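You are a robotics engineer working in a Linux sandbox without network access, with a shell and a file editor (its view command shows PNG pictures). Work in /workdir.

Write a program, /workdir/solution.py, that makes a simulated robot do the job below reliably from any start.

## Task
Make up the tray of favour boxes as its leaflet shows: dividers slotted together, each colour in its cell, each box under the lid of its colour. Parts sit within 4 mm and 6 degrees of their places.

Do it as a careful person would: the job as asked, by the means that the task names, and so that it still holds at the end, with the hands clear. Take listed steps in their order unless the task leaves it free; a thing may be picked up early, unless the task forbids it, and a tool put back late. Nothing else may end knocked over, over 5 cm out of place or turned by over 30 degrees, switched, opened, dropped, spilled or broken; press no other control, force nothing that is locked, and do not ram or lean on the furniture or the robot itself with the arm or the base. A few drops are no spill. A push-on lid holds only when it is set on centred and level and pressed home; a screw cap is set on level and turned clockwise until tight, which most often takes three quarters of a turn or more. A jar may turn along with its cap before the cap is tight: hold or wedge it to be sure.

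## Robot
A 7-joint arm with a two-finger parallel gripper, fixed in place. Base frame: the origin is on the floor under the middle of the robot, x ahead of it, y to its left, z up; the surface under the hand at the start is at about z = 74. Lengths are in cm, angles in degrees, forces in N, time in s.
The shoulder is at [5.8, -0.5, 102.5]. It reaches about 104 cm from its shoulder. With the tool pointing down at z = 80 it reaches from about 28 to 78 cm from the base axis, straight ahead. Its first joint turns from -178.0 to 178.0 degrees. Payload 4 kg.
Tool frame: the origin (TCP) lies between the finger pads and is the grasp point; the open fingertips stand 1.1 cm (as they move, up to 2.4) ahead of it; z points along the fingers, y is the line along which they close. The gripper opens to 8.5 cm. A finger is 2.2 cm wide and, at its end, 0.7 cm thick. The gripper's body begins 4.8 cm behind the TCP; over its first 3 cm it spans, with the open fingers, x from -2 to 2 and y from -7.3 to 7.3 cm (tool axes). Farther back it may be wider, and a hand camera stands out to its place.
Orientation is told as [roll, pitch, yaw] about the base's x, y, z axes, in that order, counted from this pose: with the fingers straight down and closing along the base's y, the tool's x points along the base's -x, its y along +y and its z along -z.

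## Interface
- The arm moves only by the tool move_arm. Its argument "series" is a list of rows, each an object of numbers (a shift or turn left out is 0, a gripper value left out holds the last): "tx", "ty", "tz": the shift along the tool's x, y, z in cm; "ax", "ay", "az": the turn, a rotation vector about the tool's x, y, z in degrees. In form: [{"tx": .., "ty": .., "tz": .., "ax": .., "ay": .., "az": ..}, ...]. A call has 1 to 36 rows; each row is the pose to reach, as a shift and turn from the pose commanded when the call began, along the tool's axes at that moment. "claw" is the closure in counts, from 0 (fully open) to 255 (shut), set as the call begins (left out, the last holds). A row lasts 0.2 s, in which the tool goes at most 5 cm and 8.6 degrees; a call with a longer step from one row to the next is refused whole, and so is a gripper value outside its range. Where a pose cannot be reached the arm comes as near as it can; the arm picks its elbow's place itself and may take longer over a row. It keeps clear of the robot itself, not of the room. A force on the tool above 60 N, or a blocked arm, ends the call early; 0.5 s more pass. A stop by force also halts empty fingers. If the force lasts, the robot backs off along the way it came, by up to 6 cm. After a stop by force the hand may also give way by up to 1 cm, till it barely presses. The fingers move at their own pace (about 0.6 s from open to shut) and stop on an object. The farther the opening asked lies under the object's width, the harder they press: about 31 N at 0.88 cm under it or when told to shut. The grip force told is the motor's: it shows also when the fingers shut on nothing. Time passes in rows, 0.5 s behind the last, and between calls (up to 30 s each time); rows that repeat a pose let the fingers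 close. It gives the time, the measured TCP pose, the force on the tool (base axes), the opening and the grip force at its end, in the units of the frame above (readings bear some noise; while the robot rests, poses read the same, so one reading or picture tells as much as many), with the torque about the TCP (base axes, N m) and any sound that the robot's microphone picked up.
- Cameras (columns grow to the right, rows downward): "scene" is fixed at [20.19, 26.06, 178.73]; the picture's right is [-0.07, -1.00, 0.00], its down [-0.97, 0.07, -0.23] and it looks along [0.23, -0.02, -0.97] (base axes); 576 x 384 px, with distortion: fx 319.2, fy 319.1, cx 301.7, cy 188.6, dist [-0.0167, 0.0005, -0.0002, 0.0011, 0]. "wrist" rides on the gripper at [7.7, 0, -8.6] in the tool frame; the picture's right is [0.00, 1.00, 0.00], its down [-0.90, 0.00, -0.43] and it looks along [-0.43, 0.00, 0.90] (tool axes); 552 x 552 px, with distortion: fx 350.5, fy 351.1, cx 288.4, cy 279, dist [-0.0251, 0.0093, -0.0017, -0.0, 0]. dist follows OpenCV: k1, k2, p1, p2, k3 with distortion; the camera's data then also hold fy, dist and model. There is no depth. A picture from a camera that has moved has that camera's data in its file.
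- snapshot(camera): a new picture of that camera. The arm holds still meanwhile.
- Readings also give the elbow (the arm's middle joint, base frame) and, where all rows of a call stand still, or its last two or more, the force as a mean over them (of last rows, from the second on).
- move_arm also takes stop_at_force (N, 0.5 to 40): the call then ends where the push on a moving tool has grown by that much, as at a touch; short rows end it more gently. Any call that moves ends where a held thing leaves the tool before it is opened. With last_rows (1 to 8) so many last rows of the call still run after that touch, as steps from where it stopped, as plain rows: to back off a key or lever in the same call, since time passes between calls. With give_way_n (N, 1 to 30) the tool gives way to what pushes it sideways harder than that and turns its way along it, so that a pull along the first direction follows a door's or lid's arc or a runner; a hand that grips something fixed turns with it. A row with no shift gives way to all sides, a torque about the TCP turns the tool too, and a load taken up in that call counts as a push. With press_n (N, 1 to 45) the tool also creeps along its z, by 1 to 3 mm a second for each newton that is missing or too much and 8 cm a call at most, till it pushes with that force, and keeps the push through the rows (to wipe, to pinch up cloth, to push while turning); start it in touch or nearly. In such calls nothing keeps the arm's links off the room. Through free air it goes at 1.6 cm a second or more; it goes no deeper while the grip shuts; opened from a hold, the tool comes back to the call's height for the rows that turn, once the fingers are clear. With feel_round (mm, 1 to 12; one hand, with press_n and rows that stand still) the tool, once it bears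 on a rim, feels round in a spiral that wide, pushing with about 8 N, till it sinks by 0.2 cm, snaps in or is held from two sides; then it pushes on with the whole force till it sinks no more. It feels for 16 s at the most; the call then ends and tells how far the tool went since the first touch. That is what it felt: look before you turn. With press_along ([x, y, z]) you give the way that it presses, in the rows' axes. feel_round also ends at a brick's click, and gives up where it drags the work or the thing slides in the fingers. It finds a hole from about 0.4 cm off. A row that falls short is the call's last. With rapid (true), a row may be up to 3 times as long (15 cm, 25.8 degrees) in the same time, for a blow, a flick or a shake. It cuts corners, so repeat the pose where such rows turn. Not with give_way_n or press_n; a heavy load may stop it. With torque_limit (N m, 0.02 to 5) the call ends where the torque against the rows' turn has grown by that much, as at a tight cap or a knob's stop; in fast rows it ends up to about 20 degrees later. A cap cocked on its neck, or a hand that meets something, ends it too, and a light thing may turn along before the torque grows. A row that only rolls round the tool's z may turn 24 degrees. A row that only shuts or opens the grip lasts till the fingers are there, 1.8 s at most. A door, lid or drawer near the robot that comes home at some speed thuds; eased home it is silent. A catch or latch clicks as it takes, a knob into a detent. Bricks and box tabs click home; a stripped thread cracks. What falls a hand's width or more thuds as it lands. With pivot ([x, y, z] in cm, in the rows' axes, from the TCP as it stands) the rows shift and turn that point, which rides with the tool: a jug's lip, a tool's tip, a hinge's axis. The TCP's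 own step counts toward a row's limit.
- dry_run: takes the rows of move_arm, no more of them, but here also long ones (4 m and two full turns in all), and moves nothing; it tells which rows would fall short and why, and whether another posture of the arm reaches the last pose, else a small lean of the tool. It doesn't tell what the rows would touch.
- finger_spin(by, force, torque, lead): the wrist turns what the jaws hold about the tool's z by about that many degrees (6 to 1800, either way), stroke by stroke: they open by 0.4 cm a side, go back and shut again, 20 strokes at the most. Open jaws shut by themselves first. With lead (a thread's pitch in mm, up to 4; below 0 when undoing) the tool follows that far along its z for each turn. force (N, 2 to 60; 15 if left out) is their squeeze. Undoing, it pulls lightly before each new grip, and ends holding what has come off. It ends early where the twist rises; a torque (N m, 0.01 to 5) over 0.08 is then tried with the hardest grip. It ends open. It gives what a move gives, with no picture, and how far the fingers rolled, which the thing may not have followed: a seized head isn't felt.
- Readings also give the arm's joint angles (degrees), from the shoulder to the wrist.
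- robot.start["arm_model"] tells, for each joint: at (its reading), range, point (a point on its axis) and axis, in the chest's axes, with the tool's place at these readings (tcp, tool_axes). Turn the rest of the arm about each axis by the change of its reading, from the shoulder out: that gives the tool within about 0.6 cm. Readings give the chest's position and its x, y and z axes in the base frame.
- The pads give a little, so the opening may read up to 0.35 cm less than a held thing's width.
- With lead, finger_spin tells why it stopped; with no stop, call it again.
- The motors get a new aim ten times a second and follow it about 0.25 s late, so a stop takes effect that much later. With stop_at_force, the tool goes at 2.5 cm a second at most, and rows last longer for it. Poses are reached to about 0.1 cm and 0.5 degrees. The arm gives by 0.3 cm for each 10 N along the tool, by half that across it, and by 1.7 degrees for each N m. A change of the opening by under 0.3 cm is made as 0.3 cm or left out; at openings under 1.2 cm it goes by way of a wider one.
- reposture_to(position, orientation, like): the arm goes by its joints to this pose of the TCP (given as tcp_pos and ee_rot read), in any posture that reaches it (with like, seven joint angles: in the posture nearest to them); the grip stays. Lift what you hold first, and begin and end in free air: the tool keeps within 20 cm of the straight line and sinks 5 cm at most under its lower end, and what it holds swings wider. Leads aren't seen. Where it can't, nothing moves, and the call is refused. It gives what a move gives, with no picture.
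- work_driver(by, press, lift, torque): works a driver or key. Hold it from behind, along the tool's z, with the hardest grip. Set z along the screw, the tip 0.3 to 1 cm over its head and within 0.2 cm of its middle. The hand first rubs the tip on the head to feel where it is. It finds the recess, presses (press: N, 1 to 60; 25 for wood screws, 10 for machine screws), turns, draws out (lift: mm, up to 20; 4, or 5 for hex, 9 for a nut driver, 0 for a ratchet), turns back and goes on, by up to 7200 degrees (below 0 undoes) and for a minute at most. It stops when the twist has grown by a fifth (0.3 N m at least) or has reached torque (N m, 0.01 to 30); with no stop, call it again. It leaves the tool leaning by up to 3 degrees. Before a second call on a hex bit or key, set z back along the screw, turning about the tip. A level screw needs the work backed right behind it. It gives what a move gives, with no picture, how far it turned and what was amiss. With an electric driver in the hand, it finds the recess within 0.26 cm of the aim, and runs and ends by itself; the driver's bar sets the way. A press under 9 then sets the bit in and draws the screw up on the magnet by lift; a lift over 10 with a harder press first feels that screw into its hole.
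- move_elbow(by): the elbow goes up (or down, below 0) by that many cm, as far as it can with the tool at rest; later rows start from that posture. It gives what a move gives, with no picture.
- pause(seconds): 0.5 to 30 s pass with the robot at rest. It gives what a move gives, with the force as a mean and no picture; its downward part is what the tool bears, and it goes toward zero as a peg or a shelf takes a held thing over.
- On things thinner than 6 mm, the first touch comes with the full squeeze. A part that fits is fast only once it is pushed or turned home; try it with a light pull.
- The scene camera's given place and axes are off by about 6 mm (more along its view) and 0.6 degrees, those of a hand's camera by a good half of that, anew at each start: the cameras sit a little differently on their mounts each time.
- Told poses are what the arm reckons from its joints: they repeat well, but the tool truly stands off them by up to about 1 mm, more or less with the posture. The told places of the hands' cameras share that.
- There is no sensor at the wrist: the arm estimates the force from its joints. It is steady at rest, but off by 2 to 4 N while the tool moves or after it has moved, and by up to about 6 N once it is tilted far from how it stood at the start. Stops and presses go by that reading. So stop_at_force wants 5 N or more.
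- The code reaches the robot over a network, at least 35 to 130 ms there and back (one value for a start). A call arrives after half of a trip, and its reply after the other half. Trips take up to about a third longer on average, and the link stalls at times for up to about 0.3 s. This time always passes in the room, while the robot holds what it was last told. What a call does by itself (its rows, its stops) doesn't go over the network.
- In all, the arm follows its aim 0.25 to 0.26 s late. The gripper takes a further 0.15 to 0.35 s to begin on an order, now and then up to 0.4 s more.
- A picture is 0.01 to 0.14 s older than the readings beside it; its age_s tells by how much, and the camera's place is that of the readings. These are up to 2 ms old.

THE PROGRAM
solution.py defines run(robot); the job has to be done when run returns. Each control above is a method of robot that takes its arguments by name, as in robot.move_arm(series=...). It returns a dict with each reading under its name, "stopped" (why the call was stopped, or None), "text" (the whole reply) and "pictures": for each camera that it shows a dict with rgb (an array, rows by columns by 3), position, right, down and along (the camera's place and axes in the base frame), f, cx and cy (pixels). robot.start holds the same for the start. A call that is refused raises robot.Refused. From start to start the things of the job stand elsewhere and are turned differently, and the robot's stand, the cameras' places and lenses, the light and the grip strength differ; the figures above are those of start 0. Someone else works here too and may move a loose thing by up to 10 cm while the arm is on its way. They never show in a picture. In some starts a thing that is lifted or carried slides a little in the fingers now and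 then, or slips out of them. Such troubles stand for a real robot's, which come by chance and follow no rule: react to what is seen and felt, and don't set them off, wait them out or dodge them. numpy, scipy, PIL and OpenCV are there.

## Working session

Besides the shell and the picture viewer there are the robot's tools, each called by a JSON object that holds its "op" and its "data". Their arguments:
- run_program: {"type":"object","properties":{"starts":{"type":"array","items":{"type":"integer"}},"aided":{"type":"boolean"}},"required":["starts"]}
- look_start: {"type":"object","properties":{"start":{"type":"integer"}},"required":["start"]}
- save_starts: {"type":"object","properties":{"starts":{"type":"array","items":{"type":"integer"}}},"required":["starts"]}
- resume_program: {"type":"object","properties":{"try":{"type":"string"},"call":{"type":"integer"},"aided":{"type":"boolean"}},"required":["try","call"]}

Start 0 reads:
time_s: 0.0
tcp_pos: [53.93, 7.17, 98.17]
ee_rot: [0.1, 0.0, -0.1]
wrist_force: [0.0, 0.0, 0.0]
ft_torque: [0.0, 0.0, 0.0]
grip_width: 8.51
gripper_force: 0.0
joint angles: [-22.6, 37.2, -54.5, 82.2, 30.3, 76.1, 146.3]
elbow: [28.81, -10.28, 136.31]
chest position: [0.01, -0.02, 102.48]
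chest axes: [[1.0, 0.0, 0.0], [0.0, 1.0, 0.0], [0.0, 0.0, 1.0]]
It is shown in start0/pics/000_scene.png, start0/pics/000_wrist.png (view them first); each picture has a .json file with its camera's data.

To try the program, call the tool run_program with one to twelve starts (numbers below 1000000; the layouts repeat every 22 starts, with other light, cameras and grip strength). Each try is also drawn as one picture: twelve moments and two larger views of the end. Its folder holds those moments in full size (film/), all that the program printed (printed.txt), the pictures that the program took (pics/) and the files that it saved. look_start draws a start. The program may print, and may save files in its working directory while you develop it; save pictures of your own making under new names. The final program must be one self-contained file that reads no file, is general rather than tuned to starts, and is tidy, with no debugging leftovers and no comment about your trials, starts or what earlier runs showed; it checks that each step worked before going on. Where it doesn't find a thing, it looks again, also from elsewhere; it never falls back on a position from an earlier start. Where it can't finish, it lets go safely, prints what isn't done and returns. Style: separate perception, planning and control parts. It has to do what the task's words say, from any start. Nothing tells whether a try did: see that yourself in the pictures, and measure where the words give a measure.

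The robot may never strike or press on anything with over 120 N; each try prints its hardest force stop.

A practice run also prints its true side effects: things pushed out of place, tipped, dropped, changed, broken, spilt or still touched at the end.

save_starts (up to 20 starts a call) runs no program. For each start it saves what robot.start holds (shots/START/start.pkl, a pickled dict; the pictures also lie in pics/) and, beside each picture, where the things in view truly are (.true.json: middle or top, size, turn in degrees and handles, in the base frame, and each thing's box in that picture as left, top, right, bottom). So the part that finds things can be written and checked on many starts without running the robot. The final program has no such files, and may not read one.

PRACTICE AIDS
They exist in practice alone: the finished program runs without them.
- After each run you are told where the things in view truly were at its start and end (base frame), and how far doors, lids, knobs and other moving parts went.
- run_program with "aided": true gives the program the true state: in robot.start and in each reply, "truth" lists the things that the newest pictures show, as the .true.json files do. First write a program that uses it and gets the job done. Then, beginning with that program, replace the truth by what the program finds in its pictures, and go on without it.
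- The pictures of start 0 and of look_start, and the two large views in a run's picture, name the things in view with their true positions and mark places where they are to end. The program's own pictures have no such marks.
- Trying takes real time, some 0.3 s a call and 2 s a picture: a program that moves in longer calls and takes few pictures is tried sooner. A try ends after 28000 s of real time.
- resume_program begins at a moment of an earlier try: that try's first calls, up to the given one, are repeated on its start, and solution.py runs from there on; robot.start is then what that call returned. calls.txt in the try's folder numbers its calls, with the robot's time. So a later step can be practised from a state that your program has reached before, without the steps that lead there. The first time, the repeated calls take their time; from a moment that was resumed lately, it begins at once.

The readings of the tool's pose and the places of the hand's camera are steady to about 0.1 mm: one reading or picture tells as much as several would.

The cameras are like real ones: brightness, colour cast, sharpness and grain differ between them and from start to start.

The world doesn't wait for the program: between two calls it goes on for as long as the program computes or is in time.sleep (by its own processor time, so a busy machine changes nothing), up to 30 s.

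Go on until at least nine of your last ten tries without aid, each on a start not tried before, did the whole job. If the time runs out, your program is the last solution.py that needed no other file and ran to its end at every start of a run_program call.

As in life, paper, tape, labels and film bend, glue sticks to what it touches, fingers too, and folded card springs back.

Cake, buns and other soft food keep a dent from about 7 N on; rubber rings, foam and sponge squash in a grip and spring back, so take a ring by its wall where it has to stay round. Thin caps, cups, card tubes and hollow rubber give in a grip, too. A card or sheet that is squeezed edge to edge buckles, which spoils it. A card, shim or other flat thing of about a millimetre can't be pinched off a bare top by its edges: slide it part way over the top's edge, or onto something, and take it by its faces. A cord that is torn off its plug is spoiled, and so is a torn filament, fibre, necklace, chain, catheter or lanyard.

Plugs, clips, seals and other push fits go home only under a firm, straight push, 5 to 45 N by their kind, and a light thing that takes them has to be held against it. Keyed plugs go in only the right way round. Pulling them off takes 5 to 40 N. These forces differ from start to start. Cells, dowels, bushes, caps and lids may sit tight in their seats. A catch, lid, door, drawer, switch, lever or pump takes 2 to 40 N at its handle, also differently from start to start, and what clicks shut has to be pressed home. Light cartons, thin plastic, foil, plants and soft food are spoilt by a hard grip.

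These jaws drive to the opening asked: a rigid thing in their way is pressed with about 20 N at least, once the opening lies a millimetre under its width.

```bash
cd /workdir; ls -laR . | head -50; cat start0/pics/*.json; nproc; python3 -c "import cv2, scipy, numpy; print(cv2.__version__, scipy.__version__, numpy.__version__)"
```

```text
.:
total 16
drwxr-xr-x  4 agent agent 4096 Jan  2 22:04 .
drwxr-xr-x 22 root  root  4096 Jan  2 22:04 ..
drwxr-xr-x  2 agent agent 4096 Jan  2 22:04 pics
drwxr-xr-x  3 agent agent 4096 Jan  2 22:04 start0

./pics:
total 8
drwxr-xr-x 2 agent agent 4096 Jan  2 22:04 .
drwxr-xr-x 4 agent agent 4096 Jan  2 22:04 ..

./start0:
total 12
drwxr-xr-x 3 agent agent 4096 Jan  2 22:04 .
drwxr-xr-x 4 agent agent 4096 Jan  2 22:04 ..
drwxr-xr-x 2 agent agent 4096 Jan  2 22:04 pics

./start0/pics:
total 692
drwxr-xr-x 2 agent agent   4096 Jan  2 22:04 .
drwxr-xr-x 3 agent agent   4096 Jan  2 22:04 ..
-rw-r--r-- 1 agent agent    273 Jan  1  1970 000_scene.json
-rw-r--r-- 1 agent agent 339684 Jan  1  1970 000_scene.png
-rw-r--r-- 1 agent agent    267 Jan  1  1970 000_wrist.json
-rw-r--r-- 1 agent agent 350350 Jan  1  1970 000_wrist.png
{"position": [20.19, 26.06, 178.73], "right": [-0.072, -0.9974, 0.0], "down": [-0.9698, 0.07, -0.2335], "along": [0.2329, -0.0168, -0.9723], "f": 319.2, "cx": 301.7, "cy": 188.6, "fy": 319.1, "dist": [-0.0167, 0.0005, -0.0002, 0.0011, 0], "model": "radial", "age_s": 0.033}{"position": [46.19, 7.11, 106.8], "right": [0.0021, 1.0, 0.0021], "down": [0.9024, -0.0028, 0.4309], "along": [0.4309, 0.001, -0.9024], "f": 350.5, "cx": 288.4, "cy": 279.0, "fy": 351.1, "dist": [-0.0251, 0.0093, -0.0017, -0.0, 0], "model": "radial", "age_s": 0.027}2
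4.12.0 1.16.1 2.3.5
```

View /workdir/start0/pics/000_scene.png

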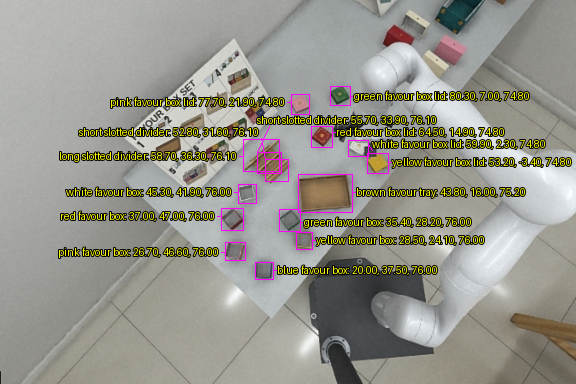

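View /workdir/start0/pics/000_wrist.png

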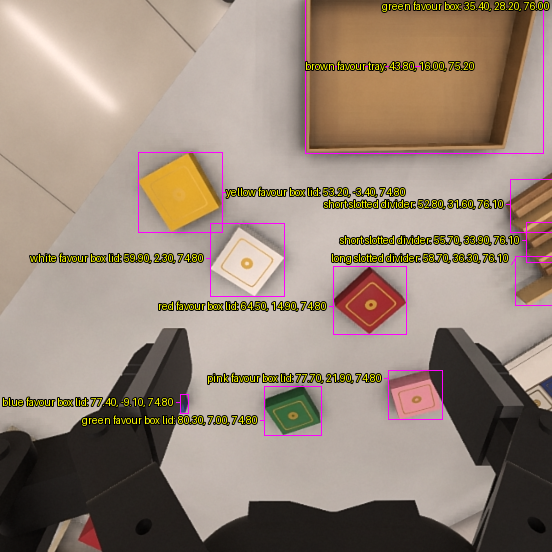

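{"op": "save_starts", "data": {"starts": [0,1,2,3,4,5,6,7,8,9,10,11,12,13,14,15,16,17,18,19]}}

```text
shots/0: start.pkl, pics/000_scene.true.json, pics/000_wrist.true.json
shots/1: start.pkl, pics/000_scene.true.json, pics/000_wrist.true.json
shots/2: start.pkl, pics/000_scene.true.json, pics/000_wrist.true.json
shots/3: start.pkl, pics/000_scene.true.json, pics/000_wrist.true.json
shots/4: start.pkl, pics/000_scene.true.json, pics/000_wrist.true.json
shots/5: start.pkl, pics/000_scene.true.json, pics/000_wrist.true.json
shots/6: start.pkl, pics/000_scene.true.json, pics/000_wrist.true.json
shots/7: start.pkl, pics/000_scene.true.json, pics/000_wrist.true.json
shots/8: start.pkl, pics/000_scene.true.json, pics/000_wrist.true.json
shots/9: start.pkl, pics/000_scene.true.json, pics/000_wrist.true.json
shots/10: start.pkl, pics/000_scene.true.json, pics/000_wrist.true.json
shots/11: start.pkl, pics/000_scene.true.json, pics/000_wrist.true.json
shots/12: start.pkl, pics/000_scene.true.json, pics/000_wrist.true.json
shots/13: start.pkl, pics/000_scene.true.json, pics/000_wrist.true.json
shots/14: start.pkl, pics/000_scene.true.json, pics/000_wrist.true.json
shots/15: start.pkl, pics/000_scene.true.json, pics/000_wrist.true.json
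shots/16: start.pkl, pics/000_scene.true.json, pics/000_wrist.true.json
shots/17: start.pkl, pics/000_scene.true.json, pics/000_wrist.true.json
shots/18: start.pkl, pics/000_scene.true.json, pics/000_wrist.true.json
shots/19: start.pkl, pics/000_scene.true.json, pics/000_wrist.true.json
```

{"op": "look_start", "data": {"start": 1}}

```text
time_s: 0.0
tcp_pos: [35.66, 26.25, 102.39]
ee_rot: [0.0, 0.0, 0.0]
wrist_force: [0.0, 0.0, 0.0]
ft_torque: [0.0, 0.0, 0.0]
grip_width: 8.53
gripper_force: 0.0
joint angles: [32.5, 14.1, -11.3, 94.8, 2.9, 71.4, 135.6]
elbow: [14.8, 5.0, 143.3]
chest position: [0.01, -0.01, 102.48]
chest axes: [[1.0, 0.0, 0.0], [0.0, 1.0, 0.0], [0.0, 0.0, 1.0]]
pictures: runs/002_start1/pics/000_scene.png, runs/002_start1/pics/000_wrist.png
```

```bash
cd /workdir; ls -R shots/0 runs; cat shots/0/pics/000_scene.true.json; echo; python3 -c "
import pickle
d=pickle.load(open('shots/0/start.pkl','rb'))
for k,v in d.items():
    if k=='pictures':
        for c,p in v.items():
            print(c,{a:(b if a!='rgb' else b.shape) for a,b in p.items()})
    else: print(k,v)
"
```

```text
runs:
002_start1

runs/002_start1:
pics

runs/002_start1/pics:
000_scene.json
000_scene.png
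000_wrist.json
000_wrist.png

shots/0:
pics
start.pkl

shots/0/pics:
000_scene.json
000_scene.png
000_scene.true.json
000_wrist.json
000_wrist.png
000_wrist.true.json
{"time_s": 0.0, "things": [{"name": "brown favour tray", "centre": [43.8, 16.0, 75.2], "size": [16.5, 11.1, 2.5], "yaw": -89.0, "tilt": 0, "foot_top_z": [74.0, 76.5], "box": [298, 174, 352, 212]}, {"name": "long slotted divider", "centre": [58.7, 36.3, 76.1], "size": [15.8, 0.4, 2.2], "yaw": -51.0, "tilt": 0, "foot_top_z": [75.0, 77.2], "box": [243, 139, 279, 171]}, {"name": "short slotted divider", "centre": [52.8, 31.6, 76.1], "size": [10.4, 0.4, 2.2], "yaw": -51.0, "tilt": 0, "foot_top_z": [75.0, 77.2], "box": [265, 159, 288, 181]}, {"name": "short slotted divider", "centre": [55.7, 33.9, 76.1], "size": [10.4, 0.4, 2.2], "yaw": -51.0, "tilt": 0, "foot_top_z": [75.0, 77.2], "box": [257, 152, 281, 173]}, {"name": "red favour box", "centre": [37.0, 47.0, 76.0], "size": [4.8, 4.8, 4.0], "yaw": -143.0, "tilt": 0, "foot_top_z": [74.0, 78.0], "box": [221, 208, 243, 230]}, {"name": "red favour box lid", "centre": [64.5, 14.9, 74.8], "size": [5.2, 5.2, 1.6], "yaw": 138.0, "tilt": 0, "foot_top_z": [74.0, 75.6], "box": [311, 126, 332, 147]}, {"name": "yellow favour box", "centre": [28.5, 24.1, 76.0], "size": [4.8, 4.8, 4.0], "yaw": -9.0, "tilt": 0, "foot_top_z": [74.0, 78.0], "box": [296, 232, 312, 249]}, {"name": "yellow favour box lid", "centre": [53.2, -3.4, 74.8], "size": [5.2, 5.2, 1.6], "yaw": -154.0, "tilt": 0, "foot_top_z": [74.0, 75.6], "box": [367, 153, 388, 173]}, {"name": "green favour box", "centre": [35.4, 28.2, 76.0], "size": [4.8, 4.8, 4.0], "yaw": -57.0, "tilt": 0, "foot_top_z": [74.0, 78.0], "box": [279, 209, 300, 231]}, {"name": "green favour box lid", "centre": [80.3, 7.0, 74.8], "size": [5.2, 5.2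, 1.6], "yaw": -65.0, "tilt": 0, "foot_top_z": [74.0, 75.6], "box": [330, 86, 350, 105]}, {"name": "pink favour box", "centre": [26.7, 46.6, 76.0], "size": [4.8, 4.8, 4.0], "yaw": 73.0, "tilt": 0, "foot_top_z": [74.0, 78.0], "box": [225, 242, 245, 260]}, {"name": "pink favour box lid", "centre": [77.7, 21.9, 74.8], "size": [5.2, 5.2, 1.6], "yaw": 109.0, "tilt": 0, "foot_top_z": [74.0, 75.6], "box": [291, 94, 309, 114]}, {"name": "blue favour box", "centre": [20.0, 37.5, 76.0], "size": [4.8, 4.8, 4.0], "yaw": -96.0, "tilt": 0, "foot_top_z": [74.0, 78.0], "box": [255, 262, 273, 279]}, {"name": "blue favour box lid", "centre": [77.4, -9.1, 74.8], "size": [5.2, 5.2, 1.6], "yaw": -86.0, "tilt": 0, "foot_top_z": [74.0, 75.6]}, {"name": "white favour box", "centre": [45.3, 41.9, 76.0], "size": [4.8, 4.8, 4.0], "yaw": -170.0, "tilt": 0, "foot_top_z": [74.0, 78.0], "box": [238, 184, 256, 203]}, {"name": "white favour box lid", "centre": [59.9, 2.3, 74.8], "size": [5.2, 5.2, 1.6], "yaw": -36.0, "tilt": 0, "foot_top_z": [74.0, 75.6], "box": [348, 140, 368, 156]}]}
stopped None
text time_s: 0.0
tcp_pos: [53.93, 7.17, 98.17]
ee_rot: [0.1, 0.0, -0.1]
wrist_force: [0.0, 0.0, 0.0]
ft_torque: [0.0, 0.0, 0.0]
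grip_width: 8.51
gripper_force: 0.0
joint angles: [-22.6, 37.2, -54.5, 82.2, 30.3, 76.1, 146.3]
elbow: [28.81, -10.28, 136.31]
chest position: [0.01, -0.02, 102.48]
chest axes: [[1.0, 0.0, 0.0], [0.0, 1.0, 0.0], [0.0, 0.0, 1.0]]
time_s 0.0
tcp_pos [53.93, 7.17, 98.17]
ee_rot [0.1, 0.0, -0.1]
wrist_force [0.0, 0.0, 0.0]
ft_torque [0.0, 0.0, 0.0]
grip_width 8.51
gripper_force 0.0
joint angles [-22.6, 37.2, -54.5, 82.2, 30.3, 76.1, 146.3]
elbow [28.81, -10.28, 136.31]
chest position [0.01, -0.02, 102.48]
chest axes [[1.0, 0.0, 0.0], [0.0, 1.0, 0.0], [0.0, 0.0, 1.0]]
scene {'position': array([ 20.19,  26.06, 178.73]), 'right': array([-0.072 , -0.9974,  0.    ]), 'down': array([-0.9698,  0.07  , -0.2335]), 'along': array([ 0.2329, -0.0168, -0.9723]), 'f': 319.2, 'cx': 301.7, 'cy': 188.6, 'fy': 319.1, 'dist': array([-0.0167,  0.0005, -0.0002,  0.0011,  0.    ]), 'model': 'radial', 'age_s': 0.033, 'rgb': (384, 576, 3)}
wrist {'position': array([ 46.19,   7.11, 106.8 ]), 'right': array([0.0021, 1.    , 0.0021]), 'down': array([ 0.9024, -0.0028,  0.4309]), 'along': array([ 0.4309,  0.001 , -0.9024]), 'f': 350.5, 'cx': 288.4, 'cy': 279.0, 'fy': 351.1, 'dist': array([-0.0251,  0.0093, -0.0017, -0.    ,  0.    ]), 'model': 'radial', 'age_s': 0.027, 'rgb': (552, 552, 3)}
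arm_model {'at': [-22.58, 37.16, -54.53, 82.21, 30.32, 76.1, 146.3], 'range': [[-175.0, 175.0], [-126.0, 126.0], [-175.0, 175.0], [2.0, 145.0], [-175.0, 175.0], [-117.0, 117.0], [-175.0, 175.0]], 'point': [[6.0, 0.0, -12.84], [5.79, -0.5, 0.0], [17.28, -5.96, 16.77], [28.77, -10.34, 33.85], [45.38, 1.37, 29.18], [53.94, 7.08, 26.64], [53.93, 7.13, 9.9]], 'axis': [[0.0, 0.0, 1.0], [0.3839, 0.9234, 0.0], [-0.5577, 0.2319, -0.797], [-0.3766, 0.785, 0.4919], [-0.8085, -0.5378, 0.2391], [-0.5535, 0.8329, 0.002], [0.0002, -0.0023, 1.0]], 'slides': [False, False, False, False, False, False, False], 'tcp': [53.92, 7.16, -4.31], 'tool_axes': [[-1.0, 0.0017, 0.0002], [0.0017, 1.0, 0.0023], [-0.0002, 0.0023, -1.0]]}
```

View /workdir/runs/002_start1/pics/000_scene.png

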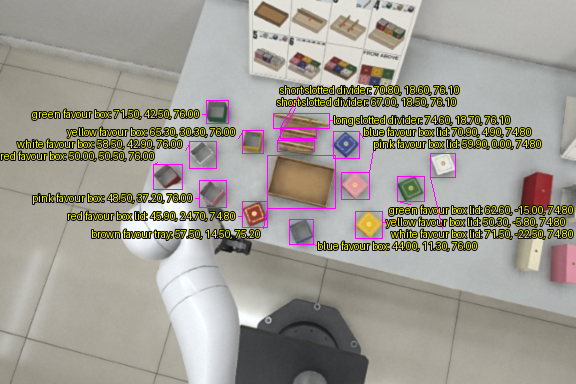

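View /workdir/runs/002_start1/pics/000_wrist.png

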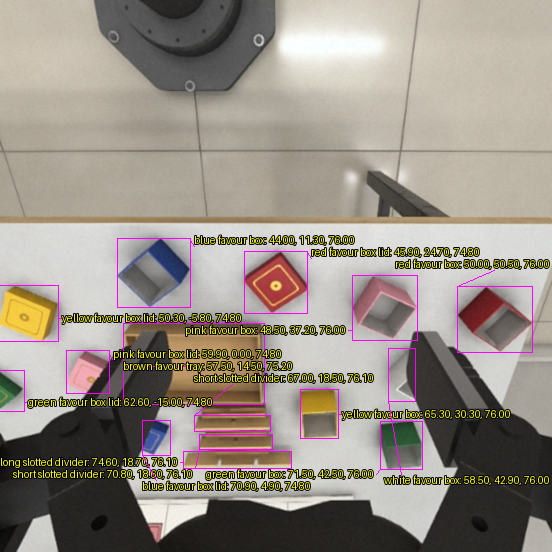

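{"op": "save_starts", "data": {"starts": [20,21,22,23,24,25,26,27,28,29,30,31,32,33,34,35,36,37,38,39]}}

```text
shots/20: start.pkl, pics/000_scene.true.json, pics/000_wrist.true.json
shots/21: start.pkl, pics/000_scene.true.json, pics/000_wrist.true.json
shots/22: start.pkl, pics/000_scene.true.json, pics/000_wrist.true.json
shots/23: start.pkl, pics/000_scene.true.json, pics/000_wrist.true.json
shots/24: start.pkl, pics/000_scene.true.json, pics/000_wrist.true.json
shots/25: start.pkl, pics/000_scene.true.json, pics/000_wrist.true.json
shots/26: start.pkl, pics/000_scene.true.json, pics/000_wrist.true.json
shots/27: start.pkl, pics/000_scene.true.json, pics/000_wrist.true.json
shots/28: start.pkl, pics/000_scene.true.json, pics/000_wrist.true.json
shots/29: start.pkl, pics/000_scene.true.json, pics/000_wrist.true.json
shots/30: start.pkl, pics/000_scene.true.json, pics/000_wrist.true.json
shots/31: start.pkl, pics/000_scene.true.json, pics/000_wrist.true.json
shots/32: start.pkl, pics/000_scene.true.json, pics/000_wrist.true.json
shots/33: start.pkl, pics/000_scene.true.json, pics/000_wrist.true.json
shots/34: start.pkl, pics/000_scene.true.json, pics/000_wrist.true.json
shots/35: start.pkl, pics/000_scene.true.json, pics/000_wrist.true.json
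shots/36: start.pkl, pics/000_scene.true.json, pics/000_wrist.true.json
shots/37: start.pkl, pics/000_scene.true.json, pics/000_wrist.true.json
shots/38: start.pkl, pics/000_scene.true.json, pics/000_wrist.true.json
shots/39: start.pkl, pics/000_scene.true.json, pics/000_wrist.true.json
```

```bash
cd /workdir; mkdir -p tmp; cat > tmp/mont.py <<'E'
import cv2, numpy as np, sys
def mont(files, cols, out, scale=1):
    ims=[cv2.imread(f) for f in files]
    ims=[cv2.resize(i,None,fx=scale,fy=scale,interpolation=cv2.INTER_CUBIC) for i in ims]
    while len(ims)%cols: ims.append(np.zeros_like(ims[0]))
    cv2.imwrite(out,np.vstack([np.hstack(ims[i:i+cols]) for i in range(0,len(ims),cols)]))
if __name__=='__main__':
    mont(sys.argv[4:],int(sys.argv[2]),sys.argv[1],float(sys.argv[3]))
E
python3 tmp/mont.py tmp/m1.png 3 1 $(for i in $(seq 0 11); do echo shots/$i/pics/000_scene.png; done)
python3 tmp/mont.py tmp/m2.png 3 1 $(for i in $(seq 12 23); do echo shots/$i/pics/000_scene.png; done)
```

```text
(no output)
```

View /workdir/tmp/m1.png

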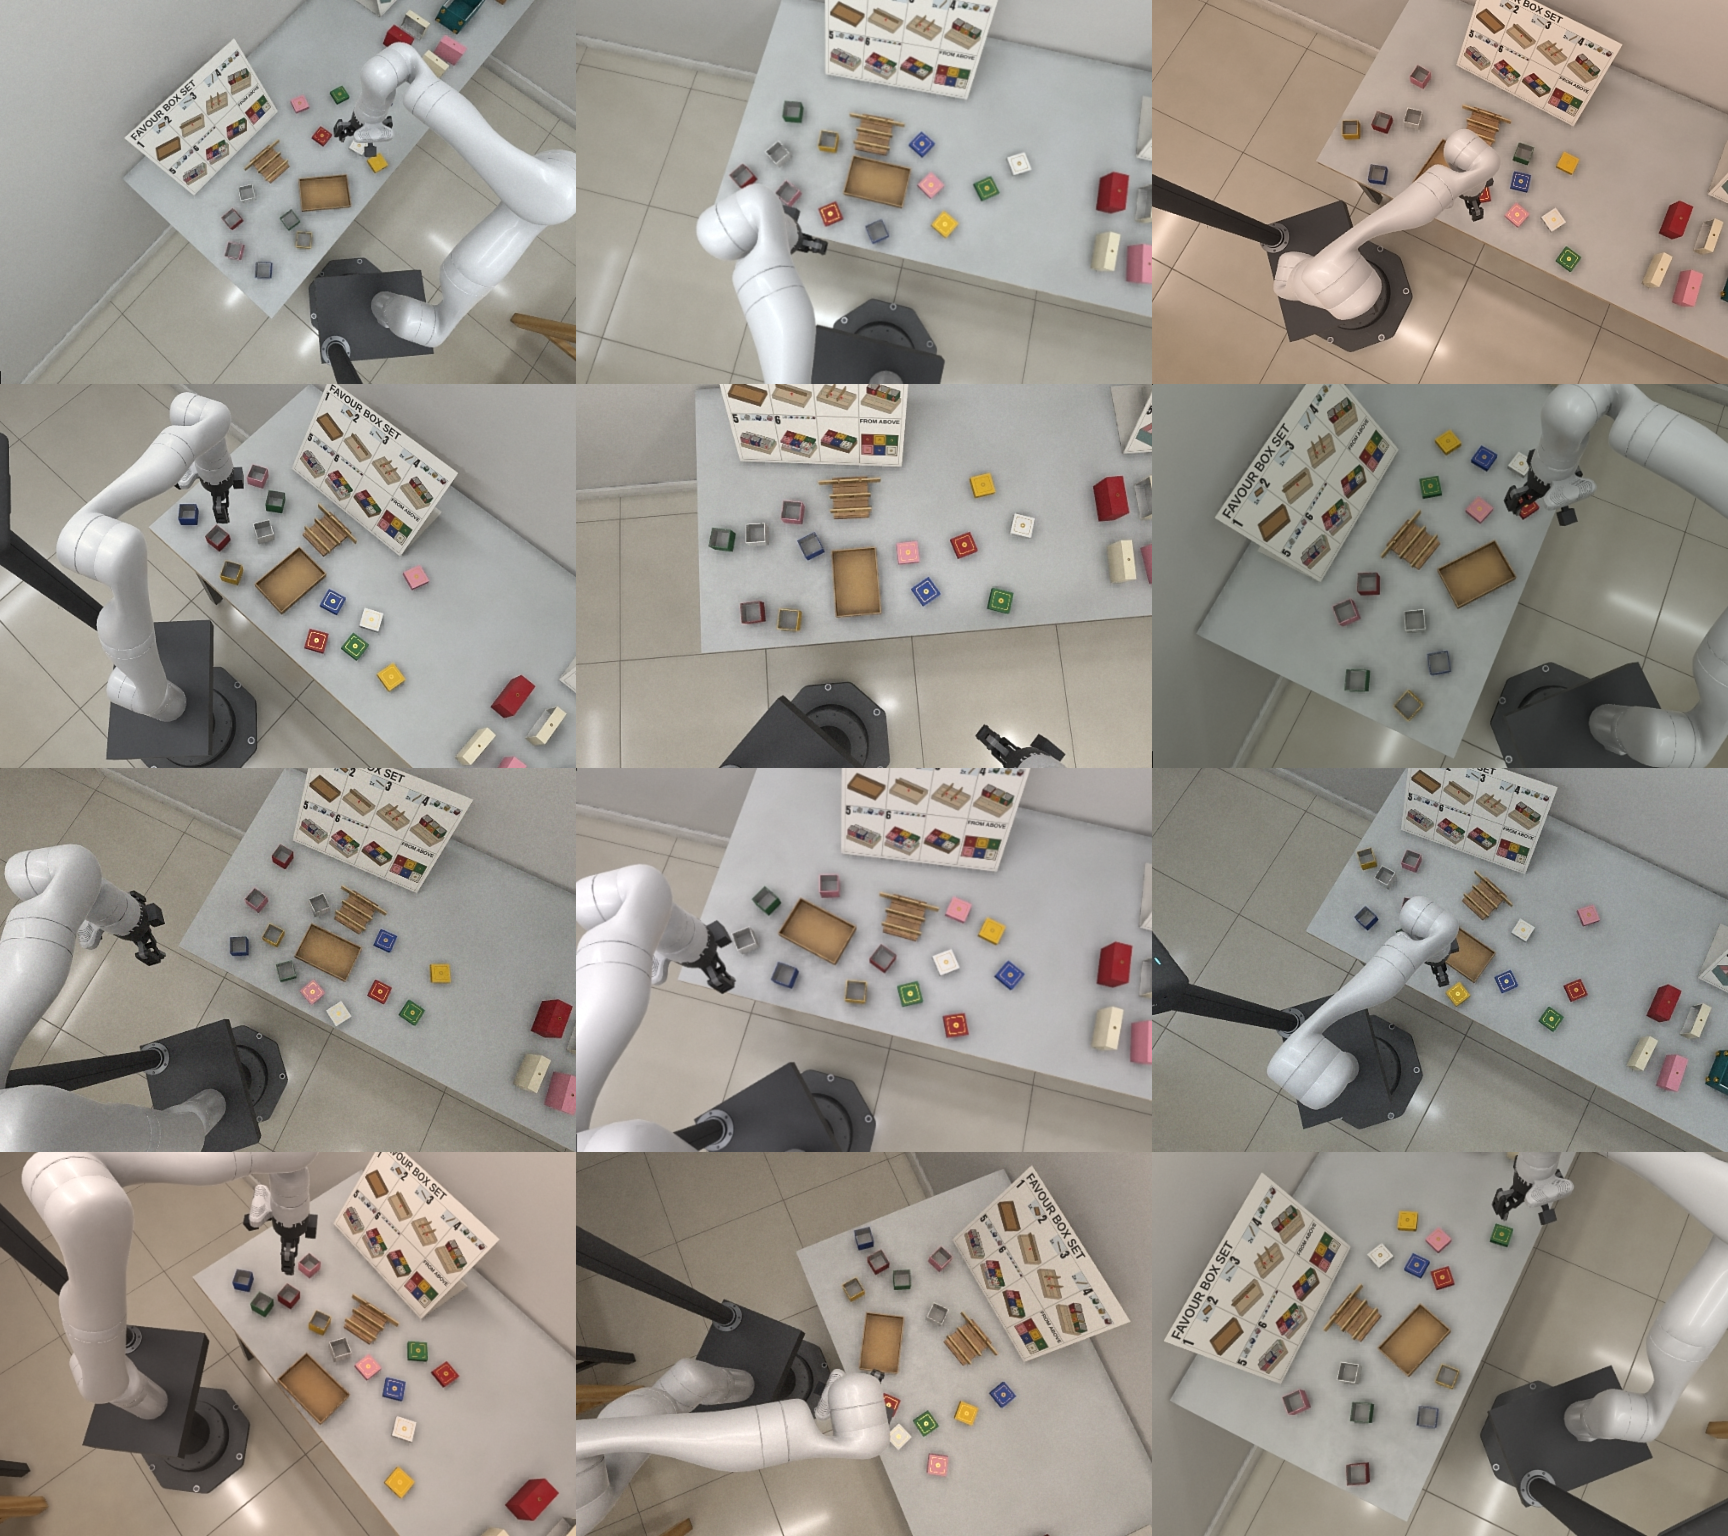

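View /workdir/tmp/m2.png

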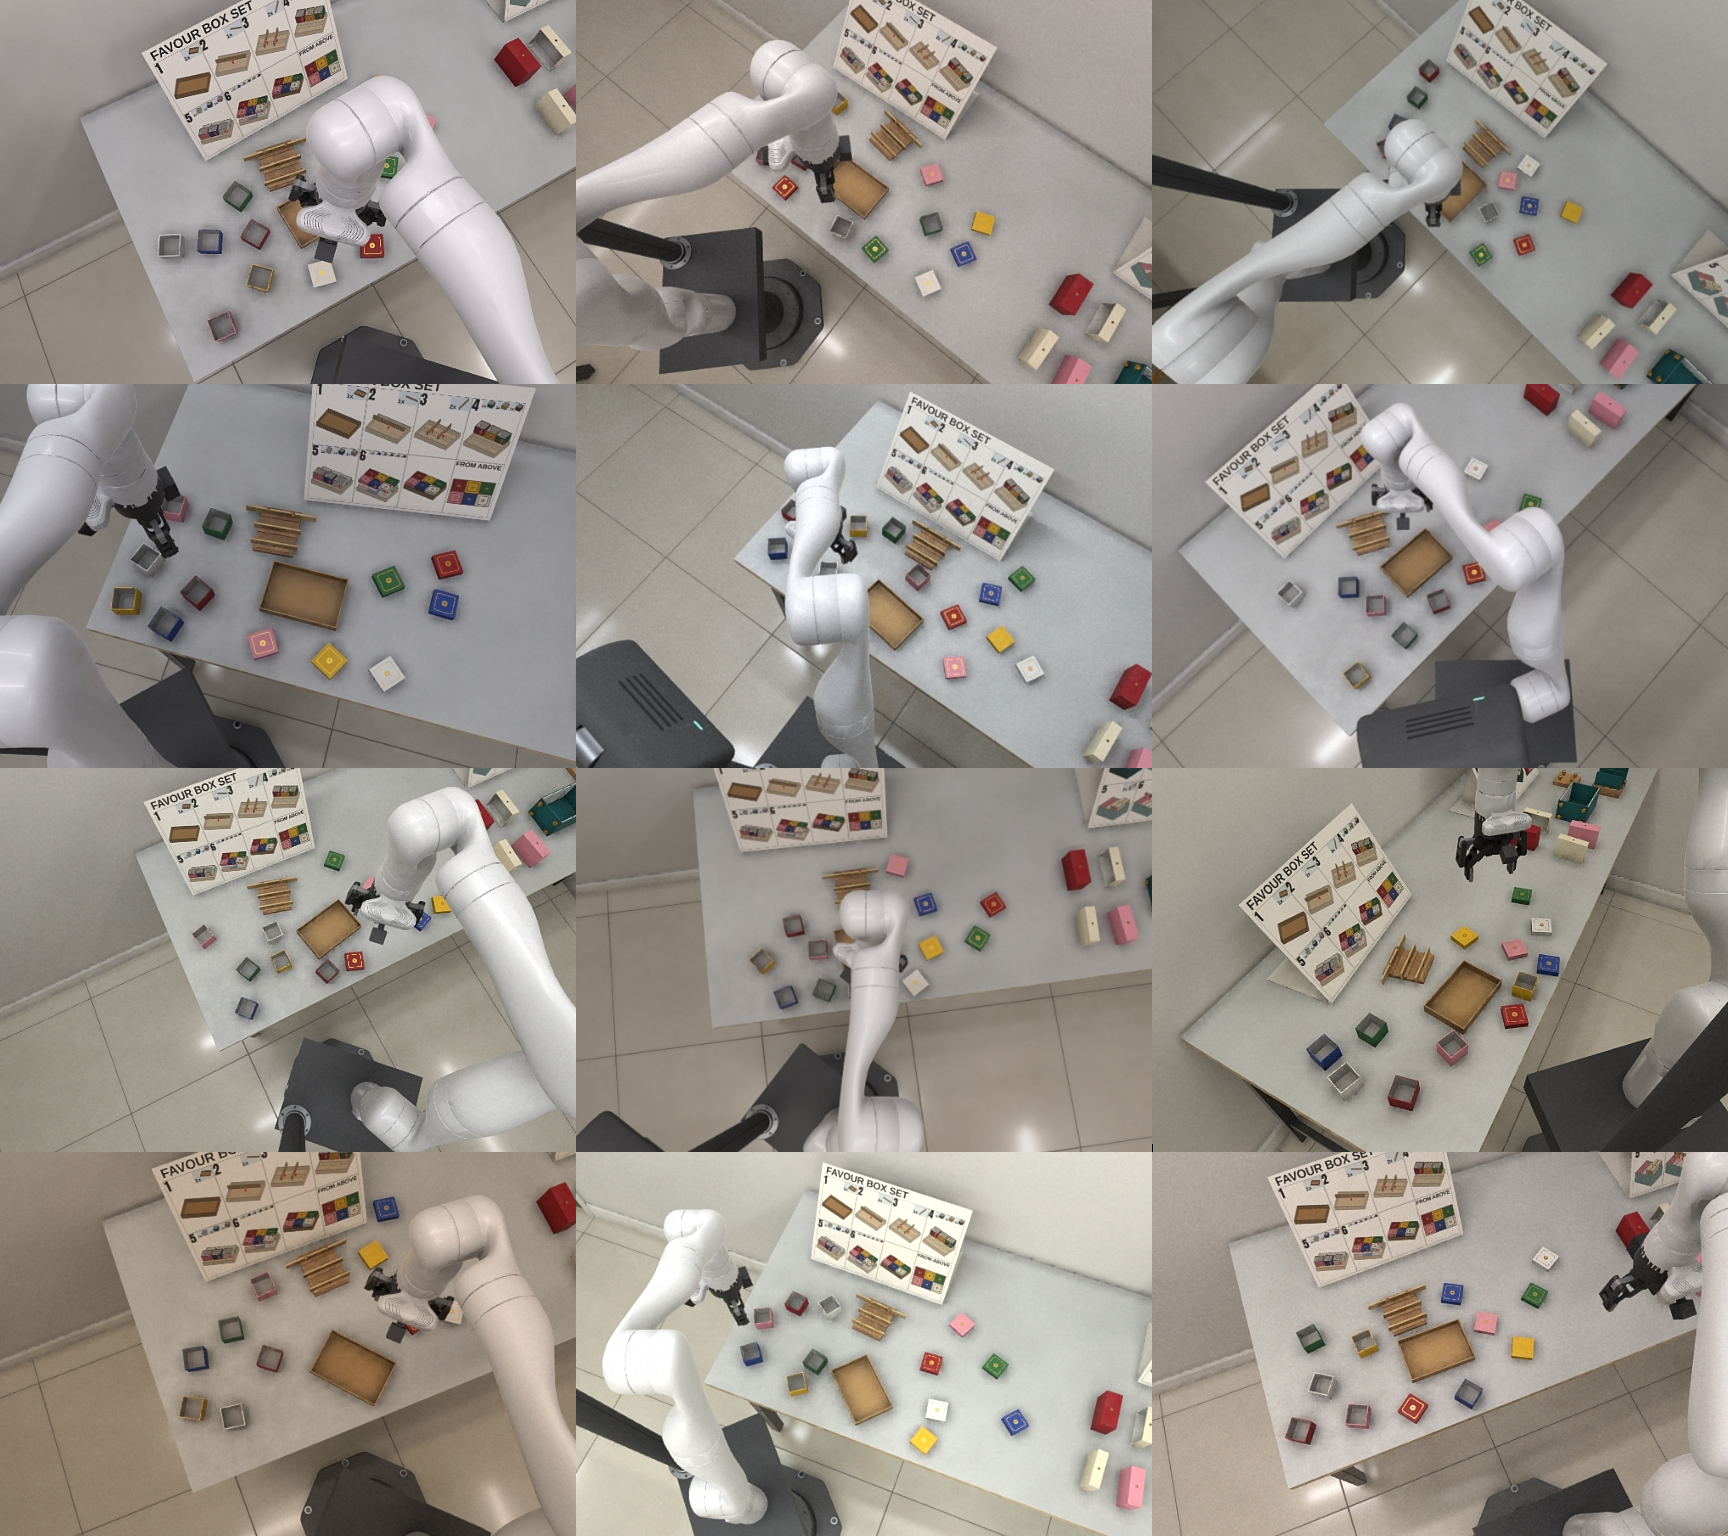

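```bash
cd /workdir; cat > tmp/tab.py <<'E'
import json, pickle, numpy as np
for s in range(0,26):
    d=pickle.load(open(f'shots/{s}/start.pkl','rb'))
    T={}
    for c in ('scene','wrist'):
        for t in json.load(open(f'shots/{s}/pics/000_{c}.true.json'))['things']:
            T[(t['name'],tuple(t['centre']))]=t
    out=[]
    rs=[np.hypot(t['centre'][0]-6,t['centre'][1]) for t in T.values()]
    for t in T.values():
        if 'tray' in t['name'] or 'long' in t['name']:
            out.append(f"{t['name'][:5]} {t['centre']} {t['yaw']:.0f} {t['size']}")
    others=[t['name'] for t in T.values() if 'favour' not in t['name'] and 'divider' not in t['name']]
    print(s,len(T),d['tcp_pos'],d['ee_rot'],' | '.join(out),'r %.0f..%.0f'%(min(rs),max(rs)),others, d['pictures']['wrist']['f'],d['pictures']['wrist']['rgb'].shape, d['chest position'])
E
python3 tmp/tab.py
```

```text
0 16 [53.93, 7.17, 98.17] [0.1, 0.0, -0.1] brown [43.8, 16.0, 75.2] -89 [16.5, 11.1, 2.5] | long  [58.7, 36.3, 76.1] -51 [15.8, 0.4, 2.2] r 33..75 [] 350.5 (552, 552, 3) [0.01, -0.02, 102.48]
1 16 [35.66, 26.25, 102.39] [0.0, 0.0, 0.0] brown [57.5, 14.5, 75.2] -90 [16.5, 11.1, 2.5] | long  [74.6, 18.7, 76.1] -88 [15.8, 0.4, 2.2] r 40..78 [] 350.5 (552, 552, 3) [0.01, -0.01, 102.48]
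2 16 [49.66, 5.18, 100.74] [0.0, 0.0, 0.0] brown [47.9, 19.9, 75.2] 38 [16.5, 11.1, 2.5] | long  [66.4, 32.5, 76.1] -39 [15.8, 0.4, 2.2] r 34..79 [] 350.5 (552, 552, 3) [0.01, 0.0, 102.47]
3 16 [24.2, 41.3, 103.2] [0.0, 0.0, 0.0] brown [38.5, 31.6, 75.2] 40 [16.5, 11.1, 2.5] | long  [52.3, 47.8, 76.1] -51 [15.8, 0.4, 2.2] r 38..74 [] 350.5 (552, 552, 3) [0.0, -0.01, 102.48]
4 16 [42.31, -16.59, 106.42] [0.0, 0.0, 0.0] brown [49.9, 25.4, 75.2] -135 [16.5, 11.1, 2.5] | long  [68.4, 43.3, 76.1] -47 [15.8, 0.4, 2.2] r 41..85 [] 350.5 (552, 552, 3) [0.02, 0.01, 102.48]
5 16 [54.31, 1.47, 98.81] [0.1, 0.0, 0.1] brown [50.3, 15.1, 75.2] -84 [16.5, 11.1, 2.5] | long  [67.0, 29.3, 76.1] -58 [15.8, 0.4, 2.2] r 42..83 [] 350.5 (552, 552, 3) [-0.01, 0.01, 102.48]
6 16 [12.49, 40.83, 102.77] [0.0, 0.0, 0.0] brown [50.6, 30.8, 75.2] -44 [16.5, 11.1, 2.5] | long  [65.7, 42.5, 76.1] -51 [15.8, 0.4, 2.2] r 42..75 [] 350.5 (552, 552, 3) [0.01, -0.0, 102.47]
7 16 [17.79, 42.38, 99.76] [0.0, 0.0, 0.2] brown [37.9, 46.5, 75.2] 121 [16.5, 11.1, 2.5] | long  [61.9, 41.0, 76.1] -47 [15.8, 0.4, 2.2] r 43..74 [] 350.5 (552, 552, 3) [-0.0, 0.0, 102.47]
8 16 [39.95, 16.51, 102.84] [0.0, 0.0, 0.0] brown [49.0, 22.3, 75.2] -53 [16.5, 11.1, 2.5] | long  [63.9, 38.5, 76.1] -62 [15.8, 0.4, 2.2] r 39..86 [] 350.5 (552, 552, 3) [-0.01, -0.0, 102.48]
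9 16 [40.88, 32.04, 102.1] [0.0, 0.0, 0.1] brown [48.9, 8.6, 75.2] 140 [16.5, 11.1, 2.5] | long  [64.4, 33.3, 76.1] -31 [15.8, 0.4, 2.2] r 41..80 [] 350.5 (552, 552, 3) [-0.01, -0.0, 102.48]
10 16 [42.34, 10.44, 100.62] [0.0, -0.2, 0.0] brown [39.6, 26.8, 75.2] 105 [16.5, 11.1, 2.5] | long  [64.6, 39.8, 76.1] -30 [15.8, 0.4, 2.2] r 43..76 [] 350.5 (552, 552, 3) [-0.0, 0.0, 102.47]
11 16 [54.37, 0.86, 99.35] [0.0, -0.1, 0.0] brown [40.3, 33.6, 75.2] 118 [16.5, 11.1, 2.5] | long  [55.1, 48.7, 76.1] -56 [15.8, 0.4, 2.2] r 36..73 [] 350.5 (552, 552, 3) [0.01, -0.01, 102.48]
12 16 [33.35, 31.67, 107.39] [0.1, 0.0, 0.0] brown [41.3, 35.1, 75.2] -42 [16.5, 11.1, 2.5] | long  [52.6, 49.4, 76.1] -54 [15.8, 0.4, 2.2] r 37..77 [] 350.5 (552, 552, 3) [-0.01, -0.0, 102.48]
13 16 [40.73, 23.03, 107.12] [0.0, 0.1, 0.1] brown [44.5, 29.7, 75.2] -45 [16.5, 11.1, 2.5] | long  [60.5, 45.3, 76.1] -55 [15.8, 0.4, 2.2] r 37..74 [] 350.5 (552, 552, 3) [0.01, 0.01, 102.49]
14 16 [43.55, 14.69, 106.99] [0.0, 0.1, 0.0] brown [48.5, 20.2, 75.2] -136 [16.5, 11.1, 2.5] | long  [60.3, 37.5, 76.1] -46 [15.8, 0.4, 2.2] r 40..80 [] 350.5 (552, 552, 3) [0.01, -0.0, 102.47]
15 16 [25.02, 36.25, 104.18] [0.3, 0.1, -0.2] brown [44.5, 22.6, 75.2] -45 [16.5, 11.1, 2.5] | long  [49.5, 41.5, 76.1] -41 [15.8, 0.4, 2.2] r 32..70 [] 350.5 (552, 552, 3) [-0.02, -0.01, 102.47]
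16 16 [43.23, 32.99, 98.88] [0.0, -0.1, 0.1] brown [45.0, 17.6, 75.2] 81 [16.5, 11.1, 2.5] | long  [72.0, 19.6, 76.1] -89 [15.8, 0.4, 2.2] r 38..75 [] 350.5 (552, 552, 3) [0.01, 0.02, 102.49]
17 16 [47.37, 26.6, 101.7] [0.1, 0.1, -0.2] brown [42.6, 26.5, 75.2] -48 [16.5, 11.1, 2.5] | long  [55.1, 41.0, 76.1] -73 [15.8, 0.4, 2.2] r 33..66 [] 350.5 (552, 552, 3) [0.0, -0.01, 102.47]
18 16 [43.59, 14.62, 107.43] [0.0, 0.0, 0.0] brown [49.1, 24.5, 75.2] -34 [16.5, 11.1, 2.5] | long  [57.6, 45.7, 76.1] -61 [15.8, 0.4, 2.2] r 37..72 [] 350.5 (552, 552, 3) [-0.02, -0.01, 102.47]
19 16 [44.03, 17.1, 107.98] [0.0, 0.0, 0.0] brown [48.8, 23.7, 75.2] -38 [16.5, 11.1, 2.5] | long  [61.4, 39.5, 76.1] -45 [15.8, 0.4, 2.2] r 35..73 [] 350.5 (552, 552, 3) [0.01, 0.0, 102.49]
20 16 [51.06, 18.59, 100.16] [0.0, 0.0, 0.0] brown [38.7, 28.2, 75.2] -52 [16.5, 11.1, 2.5] | long  [54.3, 41.6, 76.1] -33 [15.8, 0.4, 2.2] r 31..67 [] 350.5 (552, 552, 3) [-0.01, 0.0, 102.48]
21 16 [48.06, 25.38, 99.29] [0.1, 0.0, 0.0] brown [37.7, 28.3, 75.2] 85 [16.5, 11.1, 2.5] | long  [59.6, 46.6, 76.1] -42 [15.8, 0.4, 2.2] r 42..80 [] 350.5 (552, 552, 3) [-0.01, -0.02, 102.45]
22 16 [23.05, 39.45, 100.79] [0.2, 0.0, 0.0] brown [43.8, 16.0, 75.2] -89 [16.5, 11.1, 2.5] | long  [58.7, 36.3, 76.1] -51 [15.8, 0.4, 2.2] r 33..75 [] 350.5 (552, 552, 3) [0.0, 0.0, 102.48]
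23 16 [42.27, -18.19, 108.36] [0.0, -0.1, 0.0] brown [57.5, 14.5, 75.2] -90 [16.5, 11.1, 2.5] | long  [74.6, 18.7, 76.1] -88 [15.8, 0.4, 2.2] r 40..78 [] 350.5 (552, 552, 3) [-0.01, 0.01, 102.46]
24 16 [45.12, 30.27, 103.11] [0.0, 0.0, 0.0] brown [47.9, 19.9, 75.2] 38 [16.5, 11.1, 2.5] | long  [66.4, 32.5, 76.1] -39 [15.8, 0.4, 2.2] r 34..79 [] 350.5 (552, 552, 3) [0.01, -0.01, 102.47]
25 16 [29.98, 41.15, 102.96] [0.1, -0.1, 0.0] brown [38.5, 31.6, 75.2] 40 [16.5, 11.1, 2.5] | long  [52.3, 47.8, 76.1] -51 [15.8, 0.4, 2.2] r 38..74 [] 350.5 (552, 552, 3) [0.02, -0.01, 102.48]
```

```bash
cd /workdir; cat > tmp/tab2.py <<'E'
import json, pickle, numpy as np
def truth(s):
    T={}
    for c in ('scene','wrist'):
        for t in json.load(open(f'shots/{s}/pics/000_{c}.true.json'))['things']:
            T[(t['name'],tuple(t['centre']))]=t
    return list(T.values())
if __name__=='__main__':
  for s in range(0,22):
    out=[]
    for t in truth(s):
        c=t['centre']; r=np.hypot(c[0]-6,c[1]); az=np.degrees(np.arctan2(c[1],c[0]-6))
        if r>69:
            n=t['name'].replace('favour ','').replace('slotted ','').replace('box lid','lid')
            out.append(f"{n} r{r:.0f} rel{(t['yaw']-az+45)%90-45:.0f}")
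    print(s,' | '.join(out))
E
python3 tmp/tab2.py
cat > solution.py <<'E'
import numpy as np, time, cv2, pickle
from scipy.spatial.transform import Rotation as Rot
R0=np.diag([-1.,1,-1])
def rot(rpy): return Rot.from_euler('xyz',rpy,degrees=True).as_matrix()@R0
class Arm:
    def __init__(s,robot):
        s.r=robot; s.last=robot.start
        s.p=np.array(s.last['tcp_pos'],float); s.R=rot(s.last['ee_rot'])
    def go(s,p,R,step=4.,astep=7.,**kw):
        p=np.array(p,float)
        d=s.R.T@(p-s.p); w=Rot.from_matrix(s.R.T@R).as_rotvec(degrees=True)
        n=int(max(1,np.ceil(np.linalg.norm(d)/step),np.ceil(np.linalg.norm(w)/astep)))
        rows=[dict(zip(('tx','ty','tz','ax','ay','az'),map(float,np.r_[d,w]*k/n))) for k in range(1,n+1)]
        t=time.time()
        s.last=s.r.move_arm(series=rows,**kw)
        s.p=p; s.R=R
        print('go',np.round(p,2),'->',s.last['tcp_pos'],s.last['ee_rot'],s.last['stopped'],list(s.last['pictures']),round(time.time()-t,2))
        return s.last
def look(a,target,dist,yaw,pitch):
    R=Rot.from_euler('ZY',[yaw,-pitch],degrees=True).as_matrix()@R0
    al=R@np.array([-.43,0,.9]); c=np.array(target)-dist*al
    p=c-R@np.array([7.7,0,-8.6])
    a.go(p,R)
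    t=time.time()
    s=a.r.snapshot(camera='wrist')
    print('snap',list(s.keys()),round(time.time()-t,2))
    return s
def run(robot):
    a=Arm(robot)
    r=a.go([50,20,100],rot([0,0,39]))
    print(r['text'])
    look(a,[67,50,86],38,39,25)
    look(a,[72,41,81],24,39,20)
    look(a,[60,56,83],24,39,20)
    look(a,[72,46,92],24,39,20)
    look(a,[63,57,92],24,39,20)
    a.go([50,25,98],rot([0,0,39]))
    look(a,[55.7,33.9,76],20,39,20)
    look(a,[55.7,33.9,76],20,39,0)
    look(a,[55.7,33.9,76],20,39,-25)
    a.go([50,25,98],rot([0,0,0]))
    look(a,[55.7,33.9,76],20,-51,0)
    a.go([50,25,98],rot([0,0,0]))
    look(a,[43.8,16,75],22,0,0)
    look(a,[35.4,28.2,76],18,0,0)
    look(a,[64.5,14.9,75],18,0,0)
    for c in (0,50,100,105,110,150,200,230,240,255):
        r=robot.move_arm(series=[{}],claw=c)
        print(c,r['grip_width'],r['gripper_force'],r['time_s'])
        if c in(100,255): robot.snapshot(camera='wrist')
    print(robot.dry_run(series=[{'tx':-30}]))
E
```

```text
0 green lid r75 rel20 | pink lid r75 rel2 | blue lid r72 rel11
1 long divider r71 rel-13 | green box r78 rel-24 | white lid r69 rel-40
2 yellow lid r79 rel36 | green lid r70 rel-43
3 pink lid r74 rel-3
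4 long divider r76 rel8 | short divider r72 rel9 | red lid r69 rel-38 | yellow lid r85 rel43 | white lid r82 rel24
5 yellow lid r83 rel9 | green lid r73 rel-24 | blue lid r74 rel34
6 long divider r73 rel4 | short divider r70 rel4 | red box r75 rel-18 | yellow lid r75 rel-30
7 long divider r69 rel7 | yellow lid r74 rel12 | pink lid r74 rel8
8 long divider r70 rel-6 | red lid r71 rel4 | pink lid r86 rel-14
9 red lid r80 rel28 | green lid r74 rel-16
10 long divider r71 rel26 | pink box r69 rel14 | blue lid r76 rel40
11 long divider r69 rel-11 | yellow lid r72 rel-44 | pink box r73 rel27 | white lid r70 rel-9
12 yellow lid r77 rel27
13 long divider r71 rel-5 | yellow lid r74 rel-38
14 red box r69 rel-14 | yellow lid r80 rel-36 | white lid r71 rel30
15 red lid r70 rel-27
16 red box r75 rel39 | green lid r69 rel-11
17 
18 green lid r72 rel-26
19 red lid r73 rel-23 | pink lid r72 rel-4
20 
21 long divider r71 rel7 | blue lid r80 rel9
```

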